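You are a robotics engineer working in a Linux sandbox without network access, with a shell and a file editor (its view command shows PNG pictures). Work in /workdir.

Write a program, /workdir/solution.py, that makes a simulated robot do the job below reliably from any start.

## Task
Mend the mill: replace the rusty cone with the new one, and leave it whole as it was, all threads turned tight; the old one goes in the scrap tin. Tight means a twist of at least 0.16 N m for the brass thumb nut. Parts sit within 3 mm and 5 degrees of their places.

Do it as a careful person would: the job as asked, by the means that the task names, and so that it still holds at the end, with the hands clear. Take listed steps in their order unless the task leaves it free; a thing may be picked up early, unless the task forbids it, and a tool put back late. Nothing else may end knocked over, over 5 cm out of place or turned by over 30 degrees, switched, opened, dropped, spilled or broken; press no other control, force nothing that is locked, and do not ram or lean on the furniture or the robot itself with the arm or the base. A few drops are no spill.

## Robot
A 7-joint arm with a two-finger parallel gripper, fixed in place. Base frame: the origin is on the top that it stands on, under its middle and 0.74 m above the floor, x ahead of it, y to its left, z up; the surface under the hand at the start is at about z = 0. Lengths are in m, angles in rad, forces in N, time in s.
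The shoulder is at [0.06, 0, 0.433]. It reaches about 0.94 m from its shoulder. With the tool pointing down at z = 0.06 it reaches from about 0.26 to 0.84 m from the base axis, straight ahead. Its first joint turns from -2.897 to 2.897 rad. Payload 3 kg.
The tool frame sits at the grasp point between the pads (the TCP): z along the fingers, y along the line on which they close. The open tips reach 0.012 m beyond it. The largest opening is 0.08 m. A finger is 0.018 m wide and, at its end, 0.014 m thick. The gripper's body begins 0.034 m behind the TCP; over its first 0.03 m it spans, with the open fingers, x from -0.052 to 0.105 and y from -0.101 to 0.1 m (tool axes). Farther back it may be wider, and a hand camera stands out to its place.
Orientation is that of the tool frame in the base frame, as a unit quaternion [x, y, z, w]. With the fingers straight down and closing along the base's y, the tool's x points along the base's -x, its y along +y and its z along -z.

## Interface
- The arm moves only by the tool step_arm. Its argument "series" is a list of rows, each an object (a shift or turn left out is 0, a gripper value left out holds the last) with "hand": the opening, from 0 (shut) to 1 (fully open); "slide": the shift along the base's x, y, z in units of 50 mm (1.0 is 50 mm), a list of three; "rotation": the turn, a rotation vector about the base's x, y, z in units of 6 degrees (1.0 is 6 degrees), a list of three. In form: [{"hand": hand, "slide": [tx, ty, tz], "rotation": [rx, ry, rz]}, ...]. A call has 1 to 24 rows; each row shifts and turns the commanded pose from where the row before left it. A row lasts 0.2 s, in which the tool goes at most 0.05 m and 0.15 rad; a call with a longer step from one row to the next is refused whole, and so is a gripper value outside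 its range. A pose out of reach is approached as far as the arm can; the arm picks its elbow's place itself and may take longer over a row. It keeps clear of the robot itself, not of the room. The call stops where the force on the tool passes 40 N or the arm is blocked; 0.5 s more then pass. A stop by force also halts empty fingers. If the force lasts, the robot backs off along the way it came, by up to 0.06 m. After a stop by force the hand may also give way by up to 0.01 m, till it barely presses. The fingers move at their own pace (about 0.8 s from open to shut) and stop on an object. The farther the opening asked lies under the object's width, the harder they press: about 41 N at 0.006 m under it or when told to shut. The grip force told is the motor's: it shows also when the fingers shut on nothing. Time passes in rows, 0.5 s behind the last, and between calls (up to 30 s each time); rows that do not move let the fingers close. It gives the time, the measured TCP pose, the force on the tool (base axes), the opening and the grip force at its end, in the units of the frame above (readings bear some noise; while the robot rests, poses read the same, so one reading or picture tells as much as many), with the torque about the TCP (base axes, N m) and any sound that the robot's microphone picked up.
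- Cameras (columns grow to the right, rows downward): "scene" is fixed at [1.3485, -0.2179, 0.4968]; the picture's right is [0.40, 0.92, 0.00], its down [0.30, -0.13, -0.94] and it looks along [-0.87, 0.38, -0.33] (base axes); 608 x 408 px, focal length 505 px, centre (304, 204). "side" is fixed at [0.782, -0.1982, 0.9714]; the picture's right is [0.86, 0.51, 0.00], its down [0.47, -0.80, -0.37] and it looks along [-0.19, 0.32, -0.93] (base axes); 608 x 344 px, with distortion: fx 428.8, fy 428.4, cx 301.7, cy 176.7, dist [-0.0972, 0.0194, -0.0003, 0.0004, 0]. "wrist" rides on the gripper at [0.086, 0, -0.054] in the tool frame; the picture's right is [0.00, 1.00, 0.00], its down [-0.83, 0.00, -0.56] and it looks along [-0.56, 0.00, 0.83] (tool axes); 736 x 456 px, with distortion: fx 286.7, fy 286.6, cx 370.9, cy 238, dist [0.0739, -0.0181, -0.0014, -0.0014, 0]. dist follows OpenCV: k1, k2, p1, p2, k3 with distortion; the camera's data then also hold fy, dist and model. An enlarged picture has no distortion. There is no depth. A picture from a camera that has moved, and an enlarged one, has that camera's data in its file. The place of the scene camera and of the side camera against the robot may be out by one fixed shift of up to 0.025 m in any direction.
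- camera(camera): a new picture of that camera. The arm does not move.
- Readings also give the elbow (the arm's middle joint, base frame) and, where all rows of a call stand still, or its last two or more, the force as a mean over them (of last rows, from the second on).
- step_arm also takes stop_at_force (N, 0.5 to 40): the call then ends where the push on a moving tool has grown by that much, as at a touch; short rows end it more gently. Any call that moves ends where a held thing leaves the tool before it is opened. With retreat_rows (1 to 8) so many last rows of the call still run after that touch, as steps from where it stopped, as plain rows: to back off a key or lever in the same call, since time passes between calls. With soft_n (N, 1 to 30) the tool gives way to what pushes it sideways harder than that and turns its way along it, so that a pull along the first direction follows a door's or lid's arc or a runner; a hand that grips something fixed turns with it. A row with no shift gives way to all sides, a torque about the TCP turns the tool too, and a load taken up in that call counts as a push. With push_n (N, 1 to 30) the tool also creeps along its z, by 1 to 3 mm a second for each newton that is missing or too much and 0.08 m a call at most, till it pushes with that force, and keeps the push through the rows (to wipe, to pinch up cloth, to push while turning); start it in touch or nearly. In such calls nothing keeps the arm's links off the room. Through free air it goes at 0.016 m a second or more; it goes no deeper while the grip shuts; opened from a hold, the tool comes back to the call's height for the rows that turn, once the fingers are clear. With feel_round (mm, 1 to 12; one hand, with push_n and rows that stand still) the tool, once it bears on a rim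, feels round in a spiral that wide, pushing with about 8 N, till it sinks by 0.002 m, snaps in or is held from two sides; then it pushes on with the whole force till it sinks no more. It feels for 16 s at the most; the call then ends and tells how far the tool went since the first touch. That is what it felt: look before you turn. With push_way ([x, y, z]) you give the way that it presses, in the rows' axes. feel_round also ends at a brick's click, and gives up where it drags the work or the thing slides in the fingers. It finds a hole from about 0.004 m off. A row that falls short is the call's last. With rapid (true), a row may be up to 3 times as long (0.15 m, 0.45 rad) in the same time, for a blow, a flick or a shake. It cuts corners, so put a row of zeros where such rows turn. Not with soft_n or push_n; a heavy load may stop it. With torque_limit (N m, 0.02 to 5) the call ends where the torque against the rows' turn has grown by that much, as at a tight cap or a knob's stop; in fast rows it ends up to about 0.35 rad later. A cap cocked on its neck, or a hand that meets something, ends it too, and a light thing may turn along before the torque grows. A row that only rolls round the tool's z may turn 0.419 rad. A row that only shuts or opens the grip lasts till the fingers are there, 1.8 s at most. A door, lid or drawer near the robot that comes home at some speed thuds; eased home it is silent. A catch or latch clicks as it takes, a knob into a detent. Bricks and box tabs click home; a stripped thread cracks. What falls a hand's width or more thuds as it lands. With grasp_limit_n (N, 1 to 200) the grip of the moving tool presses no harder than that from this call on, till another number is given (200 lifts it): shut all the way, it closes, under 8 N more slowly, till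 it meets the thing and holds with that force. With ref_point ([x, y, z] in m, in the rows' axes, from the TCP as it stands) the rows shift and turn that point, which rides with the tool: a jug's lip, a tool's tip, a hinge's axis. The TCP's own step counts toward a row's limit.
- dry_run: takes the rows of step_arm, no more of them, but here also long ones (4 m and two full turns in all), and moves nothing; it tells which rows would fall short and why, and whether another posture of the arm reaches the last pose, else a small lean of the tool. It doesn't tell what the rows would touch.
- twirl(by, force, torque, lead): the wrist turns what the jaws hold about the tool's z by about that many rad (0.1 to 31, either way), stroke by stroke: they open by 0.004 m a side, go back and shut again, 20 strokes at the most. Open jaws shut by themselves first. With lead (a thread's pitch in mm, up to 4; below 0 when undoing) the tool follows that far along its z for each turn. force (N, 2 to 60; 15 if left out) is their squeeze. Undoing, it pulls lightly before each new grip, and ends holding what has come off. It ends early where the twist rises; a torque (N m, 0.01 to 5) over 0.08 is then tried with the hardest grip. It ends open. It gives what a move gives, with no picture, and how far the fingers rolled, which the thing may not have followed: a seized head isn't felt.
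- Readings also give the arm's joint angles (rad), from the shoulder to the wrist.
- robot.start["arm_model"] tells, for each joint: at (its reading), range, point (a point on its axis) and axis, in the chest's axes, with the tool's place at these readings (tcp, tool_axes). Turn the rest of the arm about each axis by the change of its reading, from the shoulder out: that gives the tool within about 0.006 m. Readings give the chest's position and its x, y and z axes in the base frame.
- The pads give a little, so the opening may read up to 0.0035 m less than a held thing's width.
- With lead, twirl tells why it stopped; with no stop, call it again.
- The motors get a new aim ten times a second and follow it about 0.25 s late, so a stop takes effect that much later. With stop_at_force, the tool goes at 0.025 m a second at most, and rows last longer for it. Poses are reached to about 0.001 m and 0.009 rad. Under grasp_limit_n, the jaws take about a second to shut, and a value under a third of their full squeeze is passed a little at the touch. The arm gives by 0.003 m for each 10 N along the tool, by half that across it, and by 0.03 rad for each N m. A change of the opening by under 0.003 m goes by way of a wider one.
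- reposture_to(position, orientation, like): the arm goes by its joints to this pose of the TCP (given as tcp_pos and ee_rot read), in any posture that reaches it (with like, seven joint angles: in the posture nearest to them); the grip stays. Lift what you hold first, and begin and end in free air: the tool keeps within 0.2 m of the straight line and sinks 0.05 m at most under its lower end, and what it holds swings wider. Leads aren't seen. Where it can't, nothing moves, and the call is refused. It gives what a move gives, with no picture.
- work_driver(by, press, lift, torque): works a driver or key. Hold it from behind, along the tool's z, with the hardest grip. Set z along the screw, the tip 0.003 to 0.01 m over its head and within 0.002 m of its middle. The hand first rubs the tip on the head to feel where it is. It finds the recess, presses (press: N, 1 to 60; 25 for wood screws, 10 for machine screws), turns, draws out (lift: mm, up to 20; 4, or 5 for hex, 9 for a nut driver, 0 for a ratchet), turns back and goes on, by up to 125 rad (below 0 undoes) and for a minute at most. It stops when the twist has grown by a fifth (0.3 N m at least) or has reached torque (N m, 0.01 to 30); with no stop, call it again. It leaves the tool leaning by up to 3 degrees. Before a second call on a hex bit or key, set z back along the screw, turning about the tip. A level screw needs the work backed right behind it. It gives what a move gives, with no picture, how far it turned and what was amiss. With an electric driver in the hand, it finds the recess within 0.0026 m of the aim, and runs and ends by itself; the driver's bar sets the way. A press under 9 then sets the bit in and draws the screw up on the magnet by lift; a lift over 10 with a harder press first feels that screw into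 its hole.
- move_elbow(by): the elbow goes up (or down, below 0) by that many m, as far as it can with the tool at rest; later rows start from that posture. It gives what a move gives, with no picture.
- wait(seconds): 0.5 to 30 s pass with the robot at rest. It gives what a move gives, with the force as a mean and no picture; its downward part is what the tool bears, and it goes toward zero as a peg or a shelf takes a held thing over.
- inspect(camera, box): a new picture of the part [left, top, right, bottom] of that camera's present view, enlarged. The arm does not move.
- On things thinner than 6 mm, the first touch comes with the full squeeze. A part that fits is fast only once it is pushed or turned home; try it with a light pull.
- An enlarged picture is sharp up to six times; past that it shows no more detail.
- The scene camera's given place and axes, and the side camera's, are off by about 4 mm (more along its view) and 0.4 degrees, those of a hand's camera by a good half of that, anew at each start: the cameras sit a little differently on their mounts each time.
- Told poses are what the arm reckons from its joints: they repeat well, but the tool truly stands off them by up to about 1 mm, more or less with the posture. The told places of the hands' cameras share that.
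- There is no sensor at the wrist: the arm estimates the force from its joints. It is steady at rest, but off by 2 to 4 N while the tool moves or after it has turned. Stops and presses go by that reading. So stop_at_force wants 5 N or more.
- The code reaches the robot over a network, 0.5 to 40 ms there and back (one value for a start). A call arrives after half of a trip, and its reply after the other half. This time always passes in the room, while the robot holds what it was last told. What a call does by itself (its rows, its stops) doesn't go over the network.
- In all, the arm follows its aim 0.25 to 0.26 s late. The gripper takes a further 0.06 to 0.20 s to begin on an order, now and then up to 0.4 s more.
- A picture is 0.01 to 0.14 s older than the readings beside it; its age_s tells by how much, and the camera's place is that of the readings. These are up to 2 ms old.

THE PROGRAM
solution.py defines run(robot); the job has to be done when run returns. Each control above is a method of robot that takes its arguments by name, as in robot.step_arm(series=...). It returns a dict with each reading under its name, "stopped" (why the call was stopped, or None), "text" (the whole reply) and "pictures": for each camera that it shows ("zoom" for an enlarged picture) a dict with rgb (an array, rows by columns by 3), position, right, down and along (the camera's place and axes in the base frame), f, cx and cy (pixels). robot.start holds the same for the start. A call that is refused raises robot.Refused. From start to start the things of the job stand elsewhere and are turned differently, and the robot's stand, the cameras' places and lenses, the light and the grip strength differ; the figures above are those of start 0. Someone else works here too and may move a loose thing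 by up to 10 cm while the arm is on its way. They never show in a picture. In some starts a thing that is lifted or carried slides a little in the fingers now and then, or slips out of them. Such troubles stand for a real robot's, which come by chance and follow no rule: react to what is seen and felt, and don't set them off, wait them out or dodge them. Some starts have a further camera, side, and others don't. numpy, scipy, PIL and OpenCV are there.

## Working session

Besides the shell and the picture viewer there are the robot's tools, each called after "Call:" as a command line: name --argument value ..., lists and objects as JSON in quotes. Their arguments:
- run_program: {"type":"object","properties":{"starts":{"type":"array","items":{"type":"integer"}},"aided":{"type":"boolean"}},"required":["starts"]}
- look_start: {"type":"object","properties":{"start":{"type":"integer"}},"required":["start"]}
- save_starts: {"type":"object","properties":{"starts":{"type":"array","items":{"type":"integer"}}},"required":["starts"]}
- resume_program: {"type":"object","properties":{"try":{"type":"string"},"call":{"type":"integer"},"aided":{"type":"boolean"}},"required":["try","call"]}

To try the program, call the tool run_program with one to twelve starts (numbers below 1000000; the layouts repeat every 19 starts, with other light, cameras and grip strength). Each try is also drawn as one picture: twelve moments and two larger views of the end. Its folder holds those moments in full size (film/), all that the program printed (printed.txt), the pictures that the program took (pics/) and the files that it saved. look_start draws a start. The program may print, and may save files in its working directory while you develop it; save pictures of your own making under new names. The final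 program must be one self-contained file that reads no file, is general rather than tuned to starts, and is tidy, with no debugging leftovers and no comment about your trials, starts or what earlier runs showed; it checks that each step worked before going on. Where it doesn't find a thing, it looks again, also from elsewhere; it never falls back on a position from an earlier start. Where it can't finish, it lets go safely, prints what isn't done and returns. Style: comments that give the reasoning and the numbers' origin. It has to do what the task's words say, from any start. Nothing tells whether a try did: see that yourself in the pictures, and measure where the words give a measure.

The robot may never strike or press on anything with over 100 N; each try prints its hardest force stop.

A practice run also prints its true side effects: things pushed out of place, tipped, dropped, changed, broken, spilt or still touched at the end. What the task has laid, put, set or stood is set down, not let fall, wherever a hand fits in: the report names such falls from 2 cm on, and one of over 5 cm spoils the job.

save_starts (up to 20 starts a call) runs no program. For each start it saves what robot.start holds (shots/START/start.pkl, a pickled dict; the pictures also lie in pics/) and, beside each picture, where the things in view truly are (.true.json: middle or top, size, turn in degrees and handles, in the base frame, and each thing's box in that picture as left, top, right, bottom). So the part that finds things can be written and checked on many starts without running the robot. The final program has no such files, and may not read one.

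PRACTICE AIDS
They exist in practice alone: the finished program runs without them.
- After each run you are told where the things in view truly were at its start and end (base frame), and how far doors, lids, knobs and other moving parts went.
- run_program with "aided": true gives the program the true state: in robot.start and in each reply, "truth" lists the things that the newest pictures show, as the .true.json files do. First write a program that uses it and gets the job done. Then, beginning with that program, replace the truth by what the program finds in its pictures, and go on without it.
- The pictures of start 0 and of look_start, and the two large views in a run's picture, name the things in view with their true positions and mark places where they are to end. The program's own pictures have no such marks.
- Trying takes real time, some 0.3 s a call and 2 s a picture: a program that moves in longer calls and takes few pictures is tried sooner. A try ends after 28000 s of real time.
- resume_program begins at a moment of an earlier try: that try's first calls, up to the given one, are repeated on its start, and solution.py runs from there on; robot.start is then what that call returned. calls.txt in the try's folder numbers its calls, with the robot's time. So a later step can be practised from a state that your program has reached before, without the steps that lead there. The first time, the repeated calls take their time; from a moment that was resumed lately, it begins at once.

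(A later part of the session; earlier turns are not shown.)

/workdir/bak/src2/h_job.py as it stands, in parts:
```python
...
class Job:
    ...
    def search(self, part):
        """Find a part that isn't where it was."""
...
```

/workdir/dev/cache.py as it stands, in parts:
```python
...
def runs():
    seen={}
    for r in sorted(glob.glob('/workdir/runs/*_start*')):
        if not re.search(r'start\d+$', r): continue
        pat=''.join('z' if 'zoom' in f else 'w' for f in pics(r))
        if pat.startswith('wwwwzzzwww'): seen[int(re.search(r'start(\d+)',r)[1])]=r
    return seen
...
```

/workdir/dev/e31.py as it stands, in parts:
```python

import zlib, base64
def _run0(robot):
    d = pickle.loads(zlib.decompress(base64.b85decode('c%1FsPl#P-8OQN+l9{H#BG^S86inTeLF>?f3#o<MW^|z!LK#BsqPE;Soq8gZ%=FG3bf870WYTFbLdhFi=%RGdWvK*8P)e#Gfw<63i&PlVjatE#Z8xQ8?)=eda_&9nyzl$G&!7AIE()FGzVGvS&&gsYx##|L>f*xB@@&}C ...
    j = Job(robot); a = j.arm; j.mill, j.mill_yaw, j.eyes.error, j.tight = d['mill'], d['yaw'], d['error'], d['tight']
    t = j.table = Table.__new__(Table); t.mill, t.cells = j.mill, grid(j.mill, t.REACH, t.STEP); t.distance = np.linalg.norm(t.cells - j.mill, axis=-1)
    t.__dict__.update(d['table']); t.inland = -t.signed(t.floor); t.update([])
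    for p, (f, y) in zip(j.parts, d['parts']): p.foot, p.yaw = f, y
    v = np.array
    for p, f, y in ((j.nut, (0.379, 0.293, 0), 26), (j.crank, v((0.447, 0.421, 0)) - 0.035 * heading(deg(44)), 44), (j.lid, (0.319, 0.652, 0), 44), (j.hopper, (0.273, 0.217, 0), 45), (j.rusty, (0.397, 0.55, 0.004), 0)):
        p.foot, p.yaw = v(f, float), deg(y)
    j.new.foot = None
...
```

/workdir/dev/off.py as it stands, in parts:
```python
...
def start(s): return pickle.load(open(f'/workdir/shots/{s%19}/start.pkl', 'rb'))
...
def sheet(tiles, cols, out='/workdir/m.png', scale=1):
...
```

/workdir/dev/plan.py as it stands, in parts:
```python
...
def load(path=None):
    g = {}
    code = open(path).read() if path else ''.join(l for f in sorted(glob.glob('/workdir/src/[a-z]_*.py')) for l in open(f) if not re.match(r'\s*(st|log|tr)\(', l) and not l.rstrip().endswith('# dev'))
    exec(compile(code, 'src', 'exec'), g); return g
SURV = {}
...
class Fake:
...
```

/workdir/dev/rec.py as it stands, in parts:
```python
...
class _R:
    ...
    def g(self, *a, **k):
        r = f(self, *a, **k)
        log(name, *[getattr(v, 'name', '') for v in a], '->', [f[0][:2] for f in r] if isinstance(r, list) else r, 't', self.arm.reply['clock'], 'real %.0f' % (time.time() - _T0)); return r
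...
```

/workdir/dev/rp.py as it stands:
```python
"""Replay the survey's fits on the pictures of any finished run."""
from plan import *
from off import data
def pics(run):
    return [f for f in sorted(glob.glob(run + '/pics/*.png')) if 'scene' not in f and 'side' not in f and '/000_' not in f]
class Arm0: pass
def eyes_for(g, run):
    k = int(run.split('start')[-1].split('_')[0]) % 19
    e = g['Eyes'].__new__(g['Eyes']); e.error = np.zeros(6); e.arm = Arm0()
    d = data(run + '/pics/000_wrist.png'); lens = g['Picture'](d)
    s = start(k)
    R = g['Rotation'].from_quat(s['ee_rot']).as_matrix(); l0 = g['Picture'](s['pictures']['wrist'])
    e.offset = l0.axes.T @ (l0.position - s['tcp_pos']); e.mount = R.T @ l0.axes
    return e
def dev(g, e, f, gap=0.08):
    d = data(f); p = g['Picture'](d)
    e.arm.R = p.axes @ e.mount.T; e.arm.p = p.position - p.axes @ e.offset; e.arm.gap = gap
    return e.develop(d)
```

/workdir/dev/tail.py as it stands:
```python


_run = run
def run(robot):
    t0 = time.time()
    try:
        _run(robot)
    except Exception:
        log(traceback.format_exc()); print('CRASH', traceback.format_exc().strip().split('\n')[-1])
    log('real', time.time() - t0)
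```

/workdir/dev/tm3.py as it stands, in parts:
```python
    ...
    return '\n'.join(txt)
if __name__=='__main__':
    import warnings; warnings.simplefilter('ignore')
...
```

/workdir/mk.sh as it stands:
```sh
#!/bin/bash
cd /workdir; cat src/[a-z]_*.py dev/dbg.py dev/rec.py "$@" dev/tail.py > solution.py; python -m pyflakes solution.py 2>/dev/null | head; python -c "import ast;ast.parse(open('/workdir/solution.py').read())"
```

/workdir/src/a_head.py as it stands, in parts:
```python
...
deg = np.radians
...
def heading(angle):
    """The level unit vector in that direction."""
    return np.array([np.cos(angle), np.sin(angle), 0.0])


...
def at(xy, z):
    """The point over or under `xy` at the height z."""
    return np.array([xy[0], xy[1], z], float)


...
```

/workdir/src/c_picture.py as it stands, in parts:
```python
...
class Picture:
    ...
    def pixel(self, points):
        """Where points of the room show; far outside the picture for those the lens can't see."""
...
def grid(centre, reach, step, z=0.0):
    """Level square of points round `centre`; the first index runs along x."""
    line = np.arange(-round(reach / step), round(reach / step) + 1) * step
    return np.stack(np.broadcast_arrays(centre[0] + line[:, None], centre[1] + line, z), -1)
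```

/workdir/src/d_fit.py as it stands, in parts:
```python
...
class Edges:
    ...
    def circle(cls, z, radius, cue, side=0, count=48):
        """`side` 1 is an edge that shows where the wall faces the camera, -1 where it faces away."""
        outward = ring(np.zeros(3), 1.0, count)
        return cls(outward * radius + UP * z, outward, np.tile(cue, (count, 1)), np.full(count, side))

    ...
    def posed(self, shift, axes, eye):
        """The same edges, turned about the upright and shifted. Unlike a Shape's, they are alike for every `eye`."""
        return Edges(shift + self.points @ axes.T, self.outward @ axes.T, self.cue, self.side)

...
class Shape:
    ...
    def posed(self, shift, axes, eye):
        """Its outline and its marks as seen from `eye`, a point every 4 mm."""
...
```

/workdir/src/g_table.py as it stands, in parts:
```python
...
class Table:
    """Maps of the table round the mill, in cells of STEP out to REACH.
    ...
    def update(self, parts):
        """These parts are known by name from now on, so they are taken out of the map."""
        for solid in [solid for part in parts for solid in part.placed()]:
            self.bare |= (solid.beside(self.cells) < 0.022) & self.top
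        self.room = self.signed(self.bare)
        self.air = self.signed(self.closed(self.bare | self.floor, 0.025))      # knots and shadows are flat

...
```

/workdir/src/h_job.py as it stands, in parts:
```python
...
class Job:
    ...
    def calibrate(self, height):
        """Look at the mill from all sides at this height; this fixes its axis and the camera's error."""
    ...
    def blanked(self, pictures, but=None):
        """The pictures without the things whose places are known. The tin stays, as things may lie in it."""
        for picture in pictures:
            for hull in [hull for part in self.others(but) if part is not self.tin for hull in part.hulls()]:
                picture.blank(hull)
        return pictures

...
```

Call:
run_program --starts '[8001,8002,8003,8004,8005,8006,8007,8008,8009,8010,8011,8012]'

```text
start 8001: the program ran to its end; ended at 804 s after 461 calls; force stops 1, the hardest at 40 N; side effects: none; picture: runs/081_start8001/film.png
truly, at the start (base frame, m): new cone middle [0.648, 0.04, 0.045], turned 80.0 degrees; brass hopper middle [0.5, 0.12, 0.117], turned 0.0 degrees; hopper lid middle [0.5, 0.12, 0.146], turned 0.0 degrees; mill crank middle [0.535, 0.12, 0.176], turned 0.0 degrees; brass thumb nut middle [0.5, 0.12, 0.182], turned 0.0 degrees; scrap top [0.711, 0.179, 0.004], turned 83.0 degrees
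truly, at the end (base frame, m): new cone middle [0.5, 0.12, 0.128], turned 90.0 degrees; brass hopper middle [0.5, 0.12, 0.117], turned 1.0 degrees; hopper lid middle [0.5, 0.12, 0.146], turned 0.0 degrees; mill crank middle [0.535, 0.12, 0.176], turned 0.0 degrees; brass thumb nut middle [0.5, 0.12, 0.182], turned 180.0 degrees; rusty cone middle [0.711, 0.178, 0.049], turned -178.0 degrees; scrap top [0.711, 0.179, 0.004], turned 83.0 degrees; scrap tin middle [0.711, 0.179, 0.015], turned 83.0 degrees; poppy mill leaflet middle [0.496, 0.46, 0.133], turned 0.0 degrees
looking for the nut
The mill is mended, its nut is tight, and the rusty cone is in the tin.

start 8002: the program ran to its end; ended at 554 s after 281 calls; force stops 0; side effects: none; picture: runs/081_start8002/film.png
truly, at the start (base frame, m): new cone middle [0.415, 0.364, 0.045], turned -175.0 degrees; brass hopper middle [0.304, 0.403, 0.117], turned 45.0 degrees; hopper lid middle [0.304, 0.403, 0.146], turned 45.0 degrees; mill crank middle [0.329, 0.428, 0.176], turned 45.0 degrees; brass thumb nut middle [0.304, 0.403, 0.182], turned 45.0 degrees; scrap top [0.607, 0.516, 0.004], turned 21.0 degrees; poppy mill leaflet middle [0.055, 0.497, 0.133], turned 47.0 degrees
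truly, at the end (base frame, m): new cone middle [0.415, 0.364, 0.045], turned -175.0 degrees; brass hopper middle [0.486, 0.426, 0.029], turned 110.0 degrees; hopper lid middle [0.524, 0.377, 0.012], turned 39.0 degrees; mill crank middle [0.494, 0.622, 0.019], turned 45.0 degrees; brass thumb nut middle [0.409, 0.283, 0.008], turned -44.0 degrees; rusty cone middle [0.304, 0.403, 0.128], turned 45.0 degrees; scrap top [0.607, 0.516, 0.004], turned 21.0 degrees; poppy mill leaflet middle [0.055, 0.497, 0.133], turned 47.0 degrees
the hopper slipped out of the fingers
looking for the hopper
Stopped: the hopper was not found in a pose in which it can be taken. Not done: taking off the nut, the crank, the lid and the hopper; putting the rusty cone in the tin; fitting the new cone, the hopper, the lid and the crank; screwing the nut on; tightening the nut.

start 8003: the program ran to its end; ended at 701 s after 415 calls; force stops 0; side effects: none; picture: runs/081_start8003/film.png
truly, at the start (base frame, m): new cone middle [0.759, 0.1, 0.045], turned -29.0 degrees; brass hopper middle [0.55, 0.12, 0.117], turned 0.0 degrees; hopper lid middle [0.55, 0.12, 0.146], turned 0.0 degrees; mill crank middle [0.585, 0.12, 0.176], turned 0.0 degrees; brass thumb nut middle [0.55, 0.12, 0.182], turned 0.0 degrees; scrap top [0.804, -0.015, 0.004], turned -9.0 degrees; poppy mill leaflet middle [0.525, 0.379, 0.133], turned -13.0 degrees
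truly, at the end (base frame, m): new cone middle [0.55, 0.12, 0.128], turned 0.0 degrees; brass hopper middle [0.55, 0.12, 0.117], turned -1.0 degrees; hopper lid middle [0.55, 0.12, 0.146], turned 0.0 degrees; mill crank middle [0.585, 0.12, 0.176], turned 0.0 degrees; brass thumb nut middle [0.55, 0.12, 0.182], turned -180.0 degrees; rusty cone middle [0.804, -0.016, 0.049], turned -7.0 degrees; scrap top [0.804, -0.015, 0.004], turned -9.0 degrees; poppy mill leaflet middle [0.525, 0.379, 0.133], turned -13.0 degrees; scrap tin middle [0.804, -0.015, 0.015], turned -9.0 degrees
looking for the tin
The mill is mended, its nut is tight, and the rusty cone is in the tin.

start 8004: the program ran to its end; ended at 848 s after 455 calls; force stops 0; side effects: none; picture: runs/081_start8004/film.png
truly, at the start (base frame, m): new cone middle [0.319, 0.415, 0.045], turned -80.0 degrees; brass hopper middle [0.198, 0.368, 0.117], turned 45.0 degrees; hopper lid middle [0.198, 0.368, 0.146], turned 45.0 degrees; mill crank middle [0.223, 0.393, 0.176], turned 45.0 degrees; brass thumb nut middle [0.198, 0.368, 0.182], turned 45.0 degrees; scrap top [0.399, 0.552, 0.004], turned -55.0 degrees
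truly, at the end (base frame, m): new cone middle [0.198, 0.368, 0.128], turned -44.0 degrees; brass hopper middle [0.198, 0.368, 0.117], turned 50.0 degrees; hopper lid middle [0.198, 0.368, 0.146], turned 45.0 degrees; mill crank middle [0.222, 0.393, 0.176], turned 46.0 degrees; brass thumb nut middle [0.198, 0.368, 0.182], turned -137.0 degrees; rusty cone middle [0.397, 0.552, 0.049], turned -136.0 degrees; scrap top [0.399, 0.552, 0.004], turned -55.0 degrees; poppy mill leaflet middle [-0.061, 0.467, 0.133], turned 38.0 degrees; scrap tin middle [0.399, 0.552, 0.015], turned -55.0 degrees
the hopper did not seat
The mill is mended, its nut is tight, and the rusty cone is in the tin.

start 8005: the program ran to its end; ended at 684 s after 397 calls; force stops 0; side effects: none; picture: runs/081_start8005/film.png
truly, at the start (base frame, m): new cone middle [-0.01, -0.521, 0.045], turned -85.0 degrees; brass hopper middle [0.12, -0.35, 0.117], turned -90.0 degrees; hopper lid middle [0.12, -0.35, 0.146], turned -90.0 degrees; mill crank middle [0.12, -0.385, 0.176], turned -90.0 degrees; brass thumb nut middle [0.12, -0.35, 0.182], turned -90.0 degrees; scrap top [0.168, -0.705, 0.004], turned -59.0 degrees
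truly, at the end (base frame, m): new cone middle [0.12, -0.35, 0.128], turned -179.0 degrees; brass hopper middle [0.12, -0.35, 0.117], turned -89.0 degrees; hopper lid middle [0.121, -0.35, 0.146], turned -90.0 degrees; mill crank middle [0.121, -0.385, 0.176], turned -89.0 degrees; brass thumb nut middle [0.12, -0.35, 0.182], turned -30.0 degrees; rusty cone middle [0.167, -0.704, 0.049], turned 85.0 degrees; scrap top [0.168, -0.705, 0.004], turned -59.0 degrees; poppy mill leaflet middle [0.466, -0.438, 0.133], turned -92.0 degrees
The mill is mended, its nut is tight, and the rusty cone is in the tin.

start 8006: the program ran to its end; ended at 1666 s after 794 calls; force stops 0; side effects: none; picture: runs/081_start8006/film.png
truly, at the start (base frame, m): new cone middle [0.156, 0.497, 0.045], turned -72.0 degrees; brass hopper middle [0.233, 0.403, 0.117], turned 45.0 degrees; hopper lid middle [0.233, 0.403, 0.146], turned 45.0 degrees; mill crank middle [0.258, 0.428, 0.176], turned 45.0 degrees; brass thumb nut middle [0.233, 0.403, 0.182], turned 45.0 degrees; scrap top [0.367, 0.623, 0.004], turned 176.0 degrees
truly, at the end (base frame, m): new cone middle [0.156, 0.497, 0.045], turned -72.0 degrees; brass hopper middle [0.233, 0.403, 0.117], turned 45.0 degrees; hopper lid middle [0.234, 0.403, 0.146], turned 45.0 degrees; mill crank middle [0.428, 0.355, 0.01], turned -66.0 degrees; brass thumb nut middle [0.068, 0.373, 0.008], turned 54.0 degrees; rusty cone middle [0.233, 0.403, 0.128], turned 60.0 degrees; scrap top [0.367, 0.624, 0.004], turned 177.0 degrees
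the crank slipped out of the fingers
looking for the crank
looking for the crank
looking for the crank
looking for the crank
looking for the crank
Stopped: the crank was not found in a pose in which it can be taken. Not done: taking off the nut, the crank, the lid and the hopper; putting the rusty cone in the tin; fitting the new cone, the hopper, the lid and the crank; screwing the nut on; tightening the nut.

start 8007: the program ran to its end; ended at 682 s after 384 calls; force stops 0; side effects: none; picture: runs/081_start8007/film.png
truly, at the start (base frame, m): new cone middle [0.606, -0.322, 0.045], turned 109.0 degrees; brass hopper middle [0.403, -0.233, 0.117], turned -45.0 degrees; hopper lid middle [0.403, -0.233, 0.146], turned -45.0 degrees; mill crank middle [0.428, -0.258, 0.176], turned -45.0 degrees; brass thumb nut middle [0.403, -0.233, 0.182], turned -45.0 degrees; scrap top [0.616, -0.498, 0.004], turned -23.0 degrees
truly, at the end (base frame, m): new cone middle [0.403, -0.234, 0.128], turned 44.0 degrees; brass hopper middle [0.403, -0.233, 0.117], turned -44.0 degrees; hopper lid middle [0.403, -0.233, 0.146], turned -46.0 degrees; mill crank middle [0.427, -0.259, 0.176], turned -46.0 degrees; brass thumb nut middle [0.403, -0.233, 0.182], turned 15.0 degrees; rusty cone middle [0.614, -0.495, 0.049], turned 108.0 degrees; scrap top [0.616, -0.498, 0.004], turned -23.0 degrees; poppy mill leaflet middle [0.594, -0.103, 0.133], turned -43.0 degrees
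The mill is mended, its nut is tight, and the rusty cone is in the tin.

start 8008: the program ran to its end; ended at 678 s after 395 calls; force stops 0; side effects: none; picture: runs/081_start8008/film.png
truly, at the start (base frame, m): new cone middle [0.689, 0.082, 0.045], turned 46.0 degrees; brass hopper middle [0.55, 0.12, 0.117], turned 0.0 degrees; hopper lid middle [0.55, 0.12, 0.146], turned 0.0 degrees; mill crank middle [0.585, 0.12, 0.176], turned 0.0 degrees; brass thumb nut middle [0.55, 0.12, 0.182], turned 0.0 degrees; scrap top [0.835, 0.056, 0.004], turned -71.0 degrees
truly, at the end (base frame, m): new cone middle [0.55, 0.12, 0.128], turned 1.0 degrees; brass hopper middle [0.549, 0.119, 0.117], turned 1.0 degrees; hopper lid middle [0.551, 0.12, 0.146], turned 0.0 degrees; mill crank middle [0.585, 0.12, 0.176], turned 1.0 degrees; brass thumb nut middle [0.55, 0.12, 0.182], turned -180.0 degrees; rusty cone middle [0.81, 0.051, 0.049], turned -1.0 degrees; scrap top [0.835, 0.056, 0.004], turned -71.0 degrees; poppy mill leaflet middle [0.55, 0.369, 0.133], turned -14.0 degrees; scrap tin middle [0.835, 0.056, 0.015], turned -71.0 degrees
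The mill is mended, its nut is tight, and the rusty cone is in the tin.

start 8009: the program ran to its end; ended at 702 s after 409 calls; force stops 0; side effects: none; picture: runs/081_start8009/film.png
truly, at the start (base frame, m): new cone middle [0.431, -0.2, 0.045], turned -54.0 degrees; brass hopper middle [0.332, -0.233, 0.117], turned -45.0 degrees; hopper lid middle [0.332, -0.233, 0.146], turned -45.0 degrees; mill crank middle [0.357, -0.258, 0.176], turned -45.0 degrees; brass thumb nut middle [0.332, -0.233, 0.182], turned -45.0 degrees; scrap top [0.47, -0.395, 0.004], turned 133.0 degrees; poppy mill leaflet middle [0.594, -0.127, 0.133], turned -53.0 degrees
truly, at the end (base frame, m): new cone middle [0.333, -0.233, 0.128], turned -135.0 degrees; brass hopper middle [0.332, -0.234, 0.117], turned -43.0 degrees; hopper lid middle [0.332, -0.234, 0.146], turned -43.0 degrees; mill crank middle [0.357, -0.258, 0.176], turned -46.0 degrees; brass thumb nut middle [0.332, -0.233, 0.182], turned 15.0 degrees; rusty cone middle [0.47, -0.393, 0.049], turned 122.0 degrees; scrap top [0.47, -0.395, 0.004], turned 133.0 degrees; poppy mill leaflet middle [0.594, -0.127, 0.133], turned -53.0 degrees; scrap tin middle [0.47, -0.395, 0.015], turned 133.0 degrees
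The mill is mended, its nut is tight, and the rusty cone is in the tin.

start 8010: the program ran to its end; ended at 801 s after 461 calls; force stops 0; side effects: none; picture: runs/081_start8010/film.png
truly, at the start (base frame, m): new cone middle [0.432, 0.011, 0.045], turned -58.0 degrees; brass hopper middle [0.45, 0.12, 0.117], turned 0.0 degrees; hopper lid middle [0.45, 0.12, 0.146], turned 0.0 degrees; mill crank middle [0.485, 0.12, 0.176], turned 0.0 degrees; brass thumb nut middle [0.45, 0.12, 0.182], turned 0.0 degrees; scrap top [0.698, 0.007, 0.004], turned -39.0 degrees; poppy mill leaflet middle [0.431, 0.338, 0.133], turned -12.0 degrees
truly, at the end (base frame, m): new cone middle [0.45, 0.12, 0.128], turned -91.0 degrees; brass hopper middle [0.449, 0.12, 0.117], turned 1.0 degrees; hopper lid middle [0.45, 0.12, 0.146], turned -3.0 degrees; mill crank middle [0.485, 0.119, 0.176], turned -1.0 degrees; brass thumb nut middle [0.45, 0.12, 0.182], turned 60.0 degrees; rusty cone middle [0.696, 0.007, 0.049], turned 47.0 degrees; scrap top [0.698, 0.007, 0.004], turned -39.0 degrees; poppy mill leaflet middle [0.431, 0.338, 0.133], turned -12.0 degrees; scrap tin middle [0.698, 0.007, 0.015], turned -39.0 degrees
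looking for the crank
the crank slipped out of the fingers
looking for the crank
The mill is mended, its nut is tight, and the rusty cone is in the tin.

start 8011: the program ran to its end; ended at 684 s after 394 calls; force stops 0; side effects: none; picture: runs/081_start8011/film.png
truly, at the start (base frame, m): new cone middle [0.498, 0.441, 0.045], turned -77.0 degrees; brass hopper middle [0.445, 0.262, 0.117], turned 45.0 degrees; hopper lid middle [0.445, 0.262, 0.146], turned 45.0 degrees; mill crank middle [0.47, 0.287, 0.176], turned 45.0 degrees; brass thumb nut middle [0.445, 0.262, 0.182], turned 45.0 degrees; scrap top [0.651, 0.377, 0.004], turned 155.0 degrees
truly, at the end (base frame, m): new cone middle [0.445, 0.262, 0.128], turned -45.0 degrees; brass hopper middle [0.445, 0.261, 0.117], turned 46.0 degrees; hopper lid middle [0.445, 0.262, 0.146], turned 45.0 degrees; mill crank middle [0.47, 0.287, 0.176], turned 45.0 degrees; brass thumb nut middle [0.445, 0.262, 0.182], turned -105.0 degrees; rusty cone middle [0.649, 0.375, 0.049], turned -161.0 degrees; scrap top [0.651, 0.377, 0.004], turned 155.0 degrees; poppy mill leaflet middle [0.288, 0.483, 0.133], turned 52.0 degrees; scrap tin middle [0.651, 0.377, 0.015], turned 155.0 degrees
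The mill is mended, its nut is tight, and the rusty cone is in the tin.

start 8012: the program ran to its end; ended at 728 s after 400 calls; force stops 0; side effects: none; picture: runs/081_start8012/film.png
truly, at the start (base frame, m): new cone middle [0.347, 0.303, 0.045], turned 107.0 degrees; brass hopper middle [0.198, 0.368, 0.117], turned 45.0 degrees; hopper lid middle [0.198, 0.368, 0.146], turned 45.0 degrees; mill crank middle [0.223, 0.393, 0.176], turned 45.0 degrees; brass thumb nut middle [0.198, 0.368, 0.182], turned 45.0 degrees; scrap top [0.334, 0.502, 0.004], turned 45.0 degrees
truly, at the end (base frame, m): new cone middle [0.198, 0.368, 0.128], turned 135.0 degrees; brass hopper middle [0.198, 0.367, 0.117], turned 46.0 degrees; hopper lid middle [0.198, 0.368, 0.146], turned 40.0 degrees; mill crank middle [0.223, 0.393, 0.176], turned 45.0 degrees; brass thumb nut middle [0.198, 0.368, 0.182], turned -135.0 degrees; rusty cone middle [0.325, 0.48, 0.049], turned -34.0 degrees; scrap top [0.334, 0.502, 0.004], turned 45.0 degrees; poppy mill leaflet middle [0.11, 0.568, 0.133], turned 38.0 degrees; scrap tin middle [0.334, 0.502, 0.015], turned 45.0 degrees
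The mill is mended, its nut is tight, and the rusty cone is in the tin.
```

```bash
cd /workdir && cmp solution.py bak/final4.py && echo same; tail -n +140 runs/081_start8002/calls.txt | awk '{printf "%s:%s%s ", $1,$2,($4=="step_arm"?"":substr($4,1,1))}' | cut -c1-2000
```

```text
same
140:234.9 141:237.4 142:238.5 143:239.8 144:242.7 145:243.8 146:246.8 147:248.7 148:249.6 149:252.1 150:254.4 151:255.5 152:257.2 153:257.2i 154:259.5 155:259.5i 156:261.9 157:261.9i 158:271.0 159:273.7 160:273.7i 161:277.7 162:277.7i 163:282.6 164:282.6i 165:291.6 166:293.1r 167:293.8 168:294.5 169:296.2 170:296.2i 171:298.5 172:298.5i 173:300.8 174:300.8i 175:314.0 176:318.1 177:318.9 178:320.6 179:320.6i 180:322.9 181:322.9i 182:325.3 183:325.3i 184:338.4 185:339.5 186:340.2 187:341.9 188:341.9i 189:344.2 190:344.2i 191:346.5 192:346.6i 193:348.1r 194:348.8 195:361.9 196:365.4 197:366.1 198:367.9 199:367.9i 200:370.2 201:370.2i 202:372.5 203:372.5i 204:373.2 205:375.1 206:375.1i 207:379.9 208:379.9i 209:385.0 210:385.0i 211:392.2 212:392.9 213:394.9 214:397.8 215:398.5 216:399.4 217:400.3 218:409.4 219:411.9 220:414.2 221:415.3 222:417.0 223:417.0i 224:419.3 225:419.3i 226:421.6 227:421.6i 228:434.0 229:437.3 230:438.4 231:440.1 232:440.1i 233:442.4 234:442.4i 235:444.7 236:444.7i 237:457.3 238:458.4 239:460.1r 240:460.8 241:461.6 242:463.3 243:463.4i 244:465.7 245:465.7i 246:468.0 247:468.0i 248:480.3 249:485.4 250:486.1 251:487.8 252:487.8i 253:490.1 254:490.1i 255:492.4 256:492.4i 257:494.4r 258:495.1 259:507.9 260:508.6 261:510.3 262:510.3i 263:512.7 264:512.7i 265:515.0 266:515.0i 267:517.1r 268:517.8 269:531.1 270:535.0 271:535.8 272:537.5 273:537.5i 274:539.8 275:539.8i 276:542.1 277:542.1i 278:544.1r 279:544.8 280:553.1 281:554.0 
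```

View /workdir/runs/081_start8002/film.png

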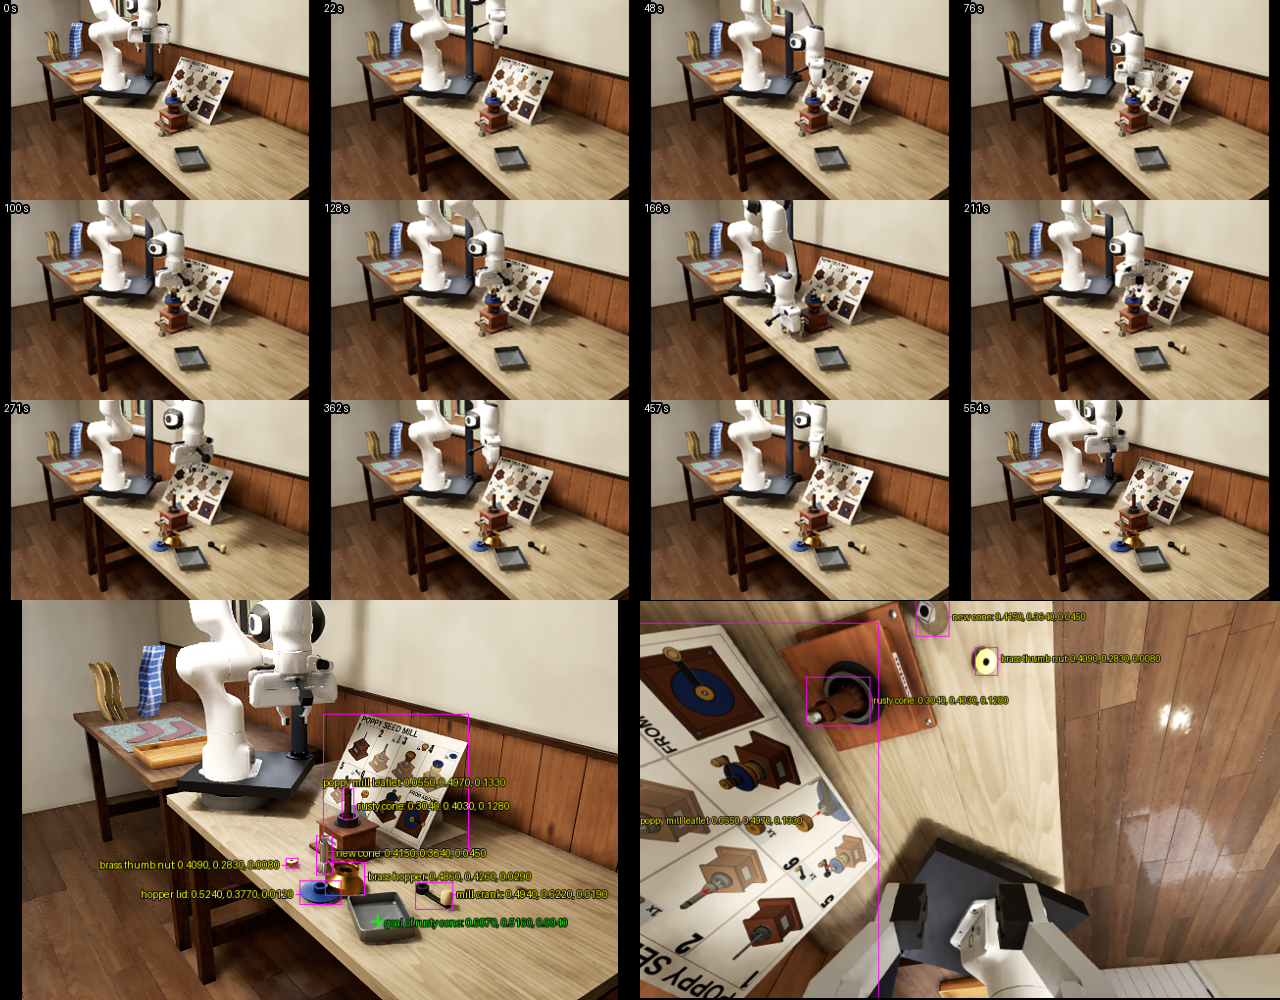

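View /workdir/runs/081_start8006/film.png

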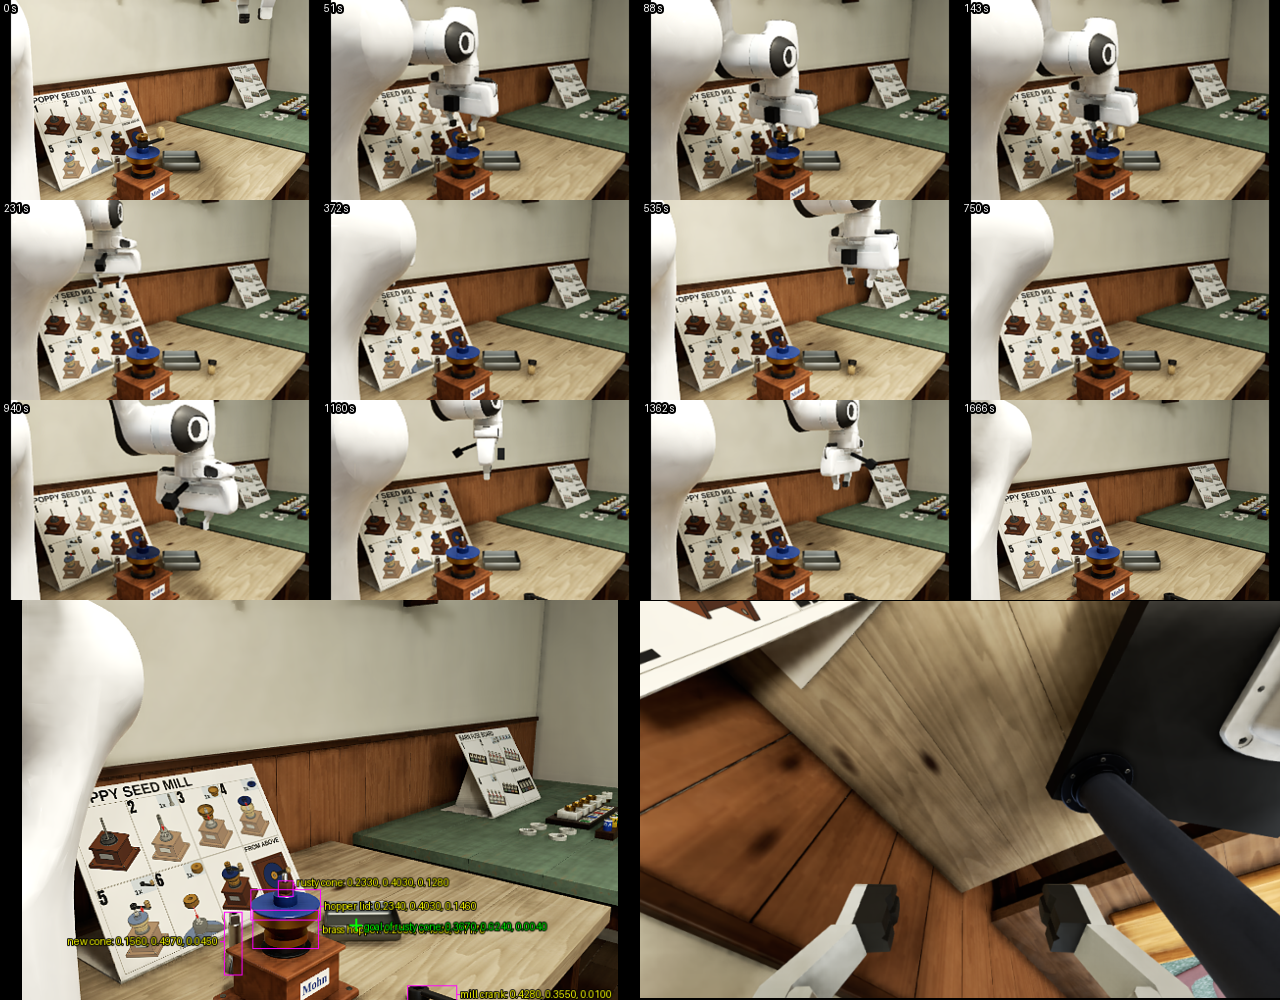

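```bash
cd /workdir/dev && cat > mkres.py <<'E'
"""mkres.py RUN 'python body' -> dev/eres.py: rebuilds the survey of a finished run for a resumed try."""
from rp import *
import zlib, base64, json, os
def survey(run, g):
    e=eyes_for(g,run); fs=pics(run); k=int(re.search(r'start(\d+)',run)[1])%19; at=g['at']
    d=pickle.load(open(SURV[k],'rb')); mill=at(d['mill'],0)
    views=[dev(g,e,f) for f in fs[4:7]]
    ax=e.calibrate(views,at(mill,0.174),at(mill,0.134))
    j=g['Job'](Fake(k)); j.mill=j.body.foot=at(ax,0); j.mill_yaw=d['yaw']
    for p,(f,y) in zip(j.parts,d['parts']): p.foot,p.yaw=f,y
    for p in j.parts[:5]: p.foot=j.mill+g['UP']*p.seat
    j.body.foot=j.mill
    tin,new=j.tin.foot,j.new.foot; j.tin.foot=j.new.foot=None
    j.table=g['Table'](j.mill,j.blanked([dev(g,e,f) for f in fs[7:10]])); j.tin.foot,j.new.foot=tin,new; j.table.update([j.tin,j.new])
    near=[f for f in fs[10:22] if 'zoom' in f and abs(json.load(open(f.replace('.png','.json')))['position'][2]-0.269)<0.006][:3]
    ax=e.calibrate(views+[dev(g,e,f,0.05) for f in near],at(ax,0.174),at(ax,0.134)); j.mill=j.body.foot=at(ax,0)
    for p in j.parts[:5]: p.foot=j.mill+g['UP']*p.seat
    j.eyes=e
    return j
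if __name__=='__main__':
    j=survey('/workdir/runs/'+sys.argv[1],load())
    d=dict(mill=j.mill,tmill=j.table.mill,yaw=j.mill_yaw,error=j.eyes.error,table={k:getattr(j.table,k) for k in('bare','top','floor')},parts=[(p.foot,p.yaw) for p in j.parts])
    body=''.join('    '+l+'\n' for l in sys.argv[2].strip('\n').split('\n'))
    open('/workdir/dev/eres.py','w').write('''
import zlib, base64
def _run0(robot):
    d = pickle.loads(zlib.decompress(base64.b85decode(%r)))
    j = Job(robot); a = j.arm; j.mill, j.mill_yaw, j.eyes.error, j.tight = d['mill'], d['yaw'], d['error'], 0.174
    t = j.table = Table.__new__(Table); t.mill = d['tmill']; t.cells = grid(t.mill, t.REACH, t.STEP); t.distance = np.linalg.norm(t.cells - t.mill, axis=-1)
    t.__dict__.update(d['table']); t.update([])
    for p, (f, y) in zip(j.parts, d['parts']): p.foot, p.yaw = f, y
    def put(p, x, y, z, yaw): p.foot, p.yaw = np.array([x, y, z]) - (0.035 * heading(deg(yaw)) if p is j.crank else 0), deg(yaw)
''' % base64.b85encode(zlib.compress(pickle.dumps(d))).decode() + body)
E
python mkres.py 081_start8002 '
put(j.nut, 0.409, 0.283, 0, -44); put(j.crank, 0.494, 0.622, 0, 45); put(j.lid, 0.524, 0.377, 0, 39); j.hopper.foot = None
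print(a.p, a.gap)
j.find(j.hopper, lambda: j.pick(j.hopper, j.hopper.grip.lean), Hold(j.hopper, deg(45)).foot(a.p, a.yaw))
print("held"); j.carry(j.hopper, j.park); j.stand_clear()
' && cd .. && ./mk.sh dev/eres.py; tail -n +100 runs/081_start8006/calls.txt | head -330 | awk '{printf "%s:%s%s ", $1,$2,($4=="step_arm"?"":substr($4,1,1))}' | cut -c1-1200
```

```text
100:161.3 101:164.8 102:170.1 103:173.7 104:174.4 105:175.3 106:178.2 107:179.4 108:181.9 109:183.1 110:184.6 111:185.7 112:187.4 113:187.4i 114:189.8 115:189.8i 116:192.2 117:192.2i 118:197.0 119:197.7 120:198.6 121:201.6 122:202.7 123:203.8 124:211.4 125:213.7 126:213.7i 127:216.9 128:216.9i 129:221.8 130:221.9i 131:230.5 132:231.2 133:233.0 134:233.0i 135:235.3 136:235.4i 137:237.7 138:237.7i 139:239.3r 140:240.0 141:246.8 142:248.2 143:248.2i 144:252.9 145:252.9i 146:258.2 147:258.2i 148:264.1 149:269.4 150:273.1 151:273.2i 152:277.7 153:277.7i 154:282.5 155:284.1r 156:284.8 157:284.8i 158:292.3 159:294.8 160:295.9 161:297.7 162:297.7i 163:300.0 164:300.1i 165:302.4 166:302.4i 167:304.9r 168:305.6 169:312.1 170:314.4 171:314.4i 172:318.5 173:318.6i 174:323.9 175:324.8 176:326.8r 177:327.5 178:327.5i 179:332.6 180:337.9 181:342.5 182:342.5i 183:345.4 184:347.1r 185:347.8 186:347.8i 187:353.1 188:355.1 189:357.7r 190:358.4 191:358.5i 192:367.6 193:368.4 194:370.1 195:370.1i 196:372.4 197:372.5i 198:374.8 199:374.8i 200:376.6r 201:377.3 202:383.7 203:386.0 204:386.1i 205:389.8 206:389.8i 207:395.8 208:397.6 209:397.6i 210:405.0 211:406.6r 212:407.3 213:408.1 214:409.8 215:409.8i 2
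```

Call:
resume_program --try "081_start8002" --call 148 --aided true

```text
start 8002: the program ran to its end; ended at 549 s after 134 calls; force stops 0; side effects: none; picture: runs/082_start8002/film.png
truly, at the start (base frame, m): new cone middle [0.415, 0.364, 0.045], turned -175.0 degrees; brass hopper middle [0.304, 0.403, 0.117], turned 45.0 degrees; hopper lid middle [0.304, 0.403, 0.146], turned 45.0 degrees; mill crank middle [0.329, 0.428, 0.176], turned 45.0 degrees; brass thumb nut middle [0.304, 0.403, 0.182], turned 45.0 degrees; scrap top [0.607, 0.516, 0.004], turned 21.0 degrees; poppy mill leaflet middle [0.055, 0.497, 0.133], turned 47.0 degrees
truly, at the end (base frame, m): new cone middle [0.415, 0.364, 0.045], turned -175.0 degrees; brass hopper middle [0.486, 0.426, 0.029], turned 110.0 degrees; hopper lid middle [0.524, 0.377, 0.012], turned 39.0 degrees; mill crank middle [0.494, 0.622, 0.019], turned 45.0 degrees; brass thumb nut middle [0.409, 0.283, 0.008], turned -44.0 degrees; rusty cone middle [0.304, 0.403, 0.128], turned 45.0 degrees; scrap top [0.607, 0.516, 0.004], turned 21.0 degrees; poppy mill leaflet middle [0.055, 0.497, 0.133], turned 47.0 degrees
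[0.4217 0.4516 0.2534] 0.016
looking for the hopper
CRASH <run_path>.Trouble: the hopper was not found in a pose in which it can be taken
```

```bash
cd /workdir && cut -c1-230 runs/082_start8002/log.txt | head -60; cd dev; cat > v4.py <<'E'
from rp import *
L=pickle.load(open(sys.argv[1]+'/loc.pkl','rb')); g=load()
def P(d):
    p=g['Picture'].__new__(g['Picture']); p.__dict__.update({k:d[k] for k in ('position','axes','focal','centre','dist','size')})
    p.rgb=cv2.imdecode(d['png'],1).astype(np.float32); p.rgb[np.unpackbits(d['mask'])[:p.rgb[...,0].size].reshape(p.rgb.shape[:2])>0]=np.nan; p.blurs={0:p.rgb}; return p
if __name__=='__main__':
  tiles=[]
  for i in map(int,sys.argv[2:]):
    l=L[i]; print(i,l['shape'],l['centre'],l['reach'],[(round(s,2),f,round(np.degrees(np.arccos(a[2,2])))) for s,f,a in l['out'][:4]])
    for d in l['pics'][-3:]:
        p=P(d); im=np.nan_to_num(p.rgb).astype(np.uint8).copy()
        for (s,f,a),c in zip(l['out'][:1],[(255,0,255)]):
            o=g[l['shape']].posed(f*0,a,p.position-f)
            for q in p.pixel(f+o.points): cv2.circle(im,tuple(np.round(q).astype(int).tolist()),2,c,-1)
        tiles.append(im)
  sheet(tiles,3,scale=0.6)
E
python - <<'E'
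import pickle,numpy as np
for i,l in enumerate(pickle.load(open('/workdir/runs/082_start8002/loc.pkl','rb'))): print(i,np.round(l['centre'],3),l['reach'],[(round(s,2),np.round(f,3).tolist(),round(np.degrees(np.arccos(a[2,2])))) for s,f,a in l['out'][:2]])
print(l['truth']['brass hopper'])
E
```

```text
   locate HOPPER_SHAPE 0.15 [np.float64(0.4), np.float64(0.36), np.float64(0.31)] in 6.9 s
   locate HOPPER_SHAPE 0.15 [np.float64(0.27), np.float64(0.27), np.float64(0.27)] in 7.2 s
   locate HOPPER_SHAPE 0.15 [np.float64(0.58), np.float64(0.29), np.float64(0.29)] in 7.7 s
   locate HOPPER_SHAPE 0.03 [np.float64(0.28), np.float64(0.27), np.float64(0.26)] in 5.1 s
   close look hopper [0.4862 0.4244 0.    ] [np.float64(0.28), np.float64(0.27), np.float64(0.26)]
   locate HOPPER_SHAPE 0.15 [np.float64(0.27), np.float64(0.23), np.float64(0.23)] in 7.7 s
   locate HOPPER_SHAPE 0.03 [np.float64(0.19), np.float64(0.18), np.float64(0.18)] in 5.1 s
   close look hopper [0.3037 0.4038 0.093 ] [np.float64(0.19), np.float64(0.18), np.float64(0.18)]
   pose hopper [0.3037 0.4038 0.093 ] tilt 0
   TRUE brass hopper [0.486, 0.426, 0.029] 110.0 173 [-0.001, 0.059]
   TRUE hopper lid [0.524, 0.377, 0.012] 39.0 0 [0.0, 0.023]
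   best yaw hopper [0.049 0.785]
width      [0.3351 0.3749 0.141 ] yaw 45.0 F [0.2, -0.3, -0.8] gap 0.0 q [ 1.   0.7 -0.1  1.9  0.1  1.4  0. ] t 400.8 
pick hopper  -> False t 401.7 real 333
   locate HOPPER_SHAPE 0.15 [np.float64(0.28), np.float64(0.23), np.float64(0.21)] in 6.9 s
   locate HOPPER_SHAPE 0.15 [np.float64(0.26), np.float64(0.24), np.float64(0.22)] in 7.6 s
   locate HOPPER_SHAPE 0.15 [np.float64(0.82), np.float64(0.32), np.float64(0.25)] in 8.6 s
   locate HOPPER_SHAPE 0.15 [np.float64(0.29), np.float64(0.27), np.float64(0.22)] in 9.3 s
   locate HOPPER_SHAPE 0.15 [np.float64(0.22), np.float64(0.18), np.float64(0.17)] in 8.5 s
   locate HOPPER_SHAPE 0.15 [np.float64(0.28), np.float64(0.27), np.float64(0.26)] in 8.9 s
   locate HOPPER_SHAPE 0.15 [np.float64(0.32), np.float64(0.24), np.float64(0.23)] in 7.9 s
Traceback (most recent call last):
  File "solution.py", line 1980, in run
    _run(robot)
    ~~~~^^^^^^^
  File "solution.py", line 1947, in run
    note(robot.start); _run0(_R(robot))
                       ~~~~~^^^^^^^^^^^
  File "solution.py", line 1972, in _run0
    j.find(j.hopper, lambda: j.pick(j.hopper, j.hopper.grip.lean), Hold(j.hopper, deg(45)).foot(a.p, a.yaw))
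    ~~~~~~^^^^^^^^^^^^^^^^^^^^^^^^^^^^^^^^^^^^^^^^^^^^^^^^^^^^^^^^^^^^^^^^^^^^^^^^^^^^^^^^^^^^^^^^^^^^^^^^^^
  File "solution.py", line 1316, in find
    raise Trouble("the %s was not found in a pose in which it can be taken" % part.name)
<run_path>.Trouble: the hopper was not found in a pose in which it can be taken

real 277.21024990081787
0 [0.409 0.492 0.   ] 0.15 [(np.float64(0.4), [0.482, 0.437, 0.059], 162), (np.float64(0.36), [0.501, 0.439, 0.01], 45)]
1 [0.309 0.665 0.   ] 0.15 [(np.float64(0.27), [0.205, 0.561, 0.008], 2), (np.float64(0.27), [0.172, 0.578, 0.001], 17)]
2 [0.509 0.319 0.   ] 0.15 [(np.float64(0.58), [0.485, 0.425, 0.054], 176), (np.float64(0.29), [0.464, 0.394, 0.031], 68)]
3 [0.486 0.424 0.   ] 0.03 [(np.float64(0.28), [0.494, 0.416, 0.001], 8), (np.float64(0.27), [0.507, 0.429, 0.014], 24)]
4 [0.209 0.492 0.   ] 0.15 [(np.float64(0.27), [0.195, 0.587, 0.004], 5), (np.float64(0.23), [0.198, 0.575, 0.009], 9)]
5 [0.304 0.404 0.093] 0.03 [(np.float64(0.19), [0.337, 0.432, 0.096], 10), (np.float64(0.18), [0.326, 0.386, 0.097], 9)]
6 [0.309 0.319 0.   ] 0.15 [(np.float64(0.28), [0.215, 0.41, 0.029], 46), (np.float64(0.23), [0.42, 0.404, 0.032], 60)]
7 [0.509 0.665 0.   ] 0.15 [(np.float64(0.26), [0.534, 0.608, 0.033], 64), (np.float64(0.24), [0.573, 0.523, 0.021], 20)]
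8 [0.609 0.492 0.   ] 0.15 [(np.float64(0.82), [0.486, 0.416, 0.053], 168), (np.float64(0.32), [0.489, 0.388, 0.016], 55)]
9 [0.109 0.319 0.   ] 0.15 [(np.float64(0.29), [-0.051, 0.458, 0.004], 26), (np.float64(0.27), [0.214, 0.44, 0.026], 68)]
10 [0.409 0.146 0.   ] 0.15 [(np.float64(0.22), [0.395, 0.263, 0.02], 46), (np.float64(0.18), [0.396, 0.261, 0.012], 28)]
11 [0.209 0.839 0.   ] 0.15 [(np.float64(0.28), [0.135, 0.981, 0.026], 66), (np.float64(0.27), [0.15, 0.981, 0.047], 178)]
12 [0.209 0.146 0.   ] 0.15 [(np.float64(0.32), [0.078, 0.251, 0.02], 30), (np.float64(0.24), [0.059, 0.284, 0.025], 60)]
{'name': 'brass hopper', 'centre': [0.486, 0.426, 0.029], 'size': [0.086, 0.088, 0.047], 'yaw': 110.0, 'tilt': 173, 'foot_top_z': [-0.001, 0.059]}
```

```bash
cd /workdir/dev && python v4.py ../runs/082_start8002 2 3 8
```

```text
2 HOPPER_SHAPE [0.5091 0.319  0.    ] 0.15 [(np.float64(0.58), array([0.485 , 0.4251, 0.0543]), 176), (np.float64(0.29), array([0.4644, 0.3937, 0.0308]), 68), (np.float64(0.29), array([0.5053, 0.4313, 0.0161]), 25), (np.float64(0.25), array([0.4782, 0.4029, 0.0301]), 63)]
3 HOPPER_SHAPE [0.4862 0.4244 0.    ] 0.03 [(np.float64(0.28), array([0.4941, 0.4162, 0.0014]), 8), (np.float64(0.27), array([0.5069, 0.429 , 0.0142]), 24), (np.float64(0.26), array([0.4923, 0.4097, 0.0074]), 17), (np.float64(0.26), array([0.5097, 0.4339, 0.0187]), 40)]
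8 HOPPER_SHAPE [0.6091 0.4922 0.    ] 0.15 [(np.float64(0.82), array([0.4864, 0.4162, 0.053 ]), 168), (np.float64(0.32), array([0.4887, 0.388 , 0.0159]), 55), (np.float64(0.25), array([0.4892, 0.445 , 0.0198]), 60), (np.float64(0.2), array([0.5072, 0.4761, 0.0112]), 28)]
```

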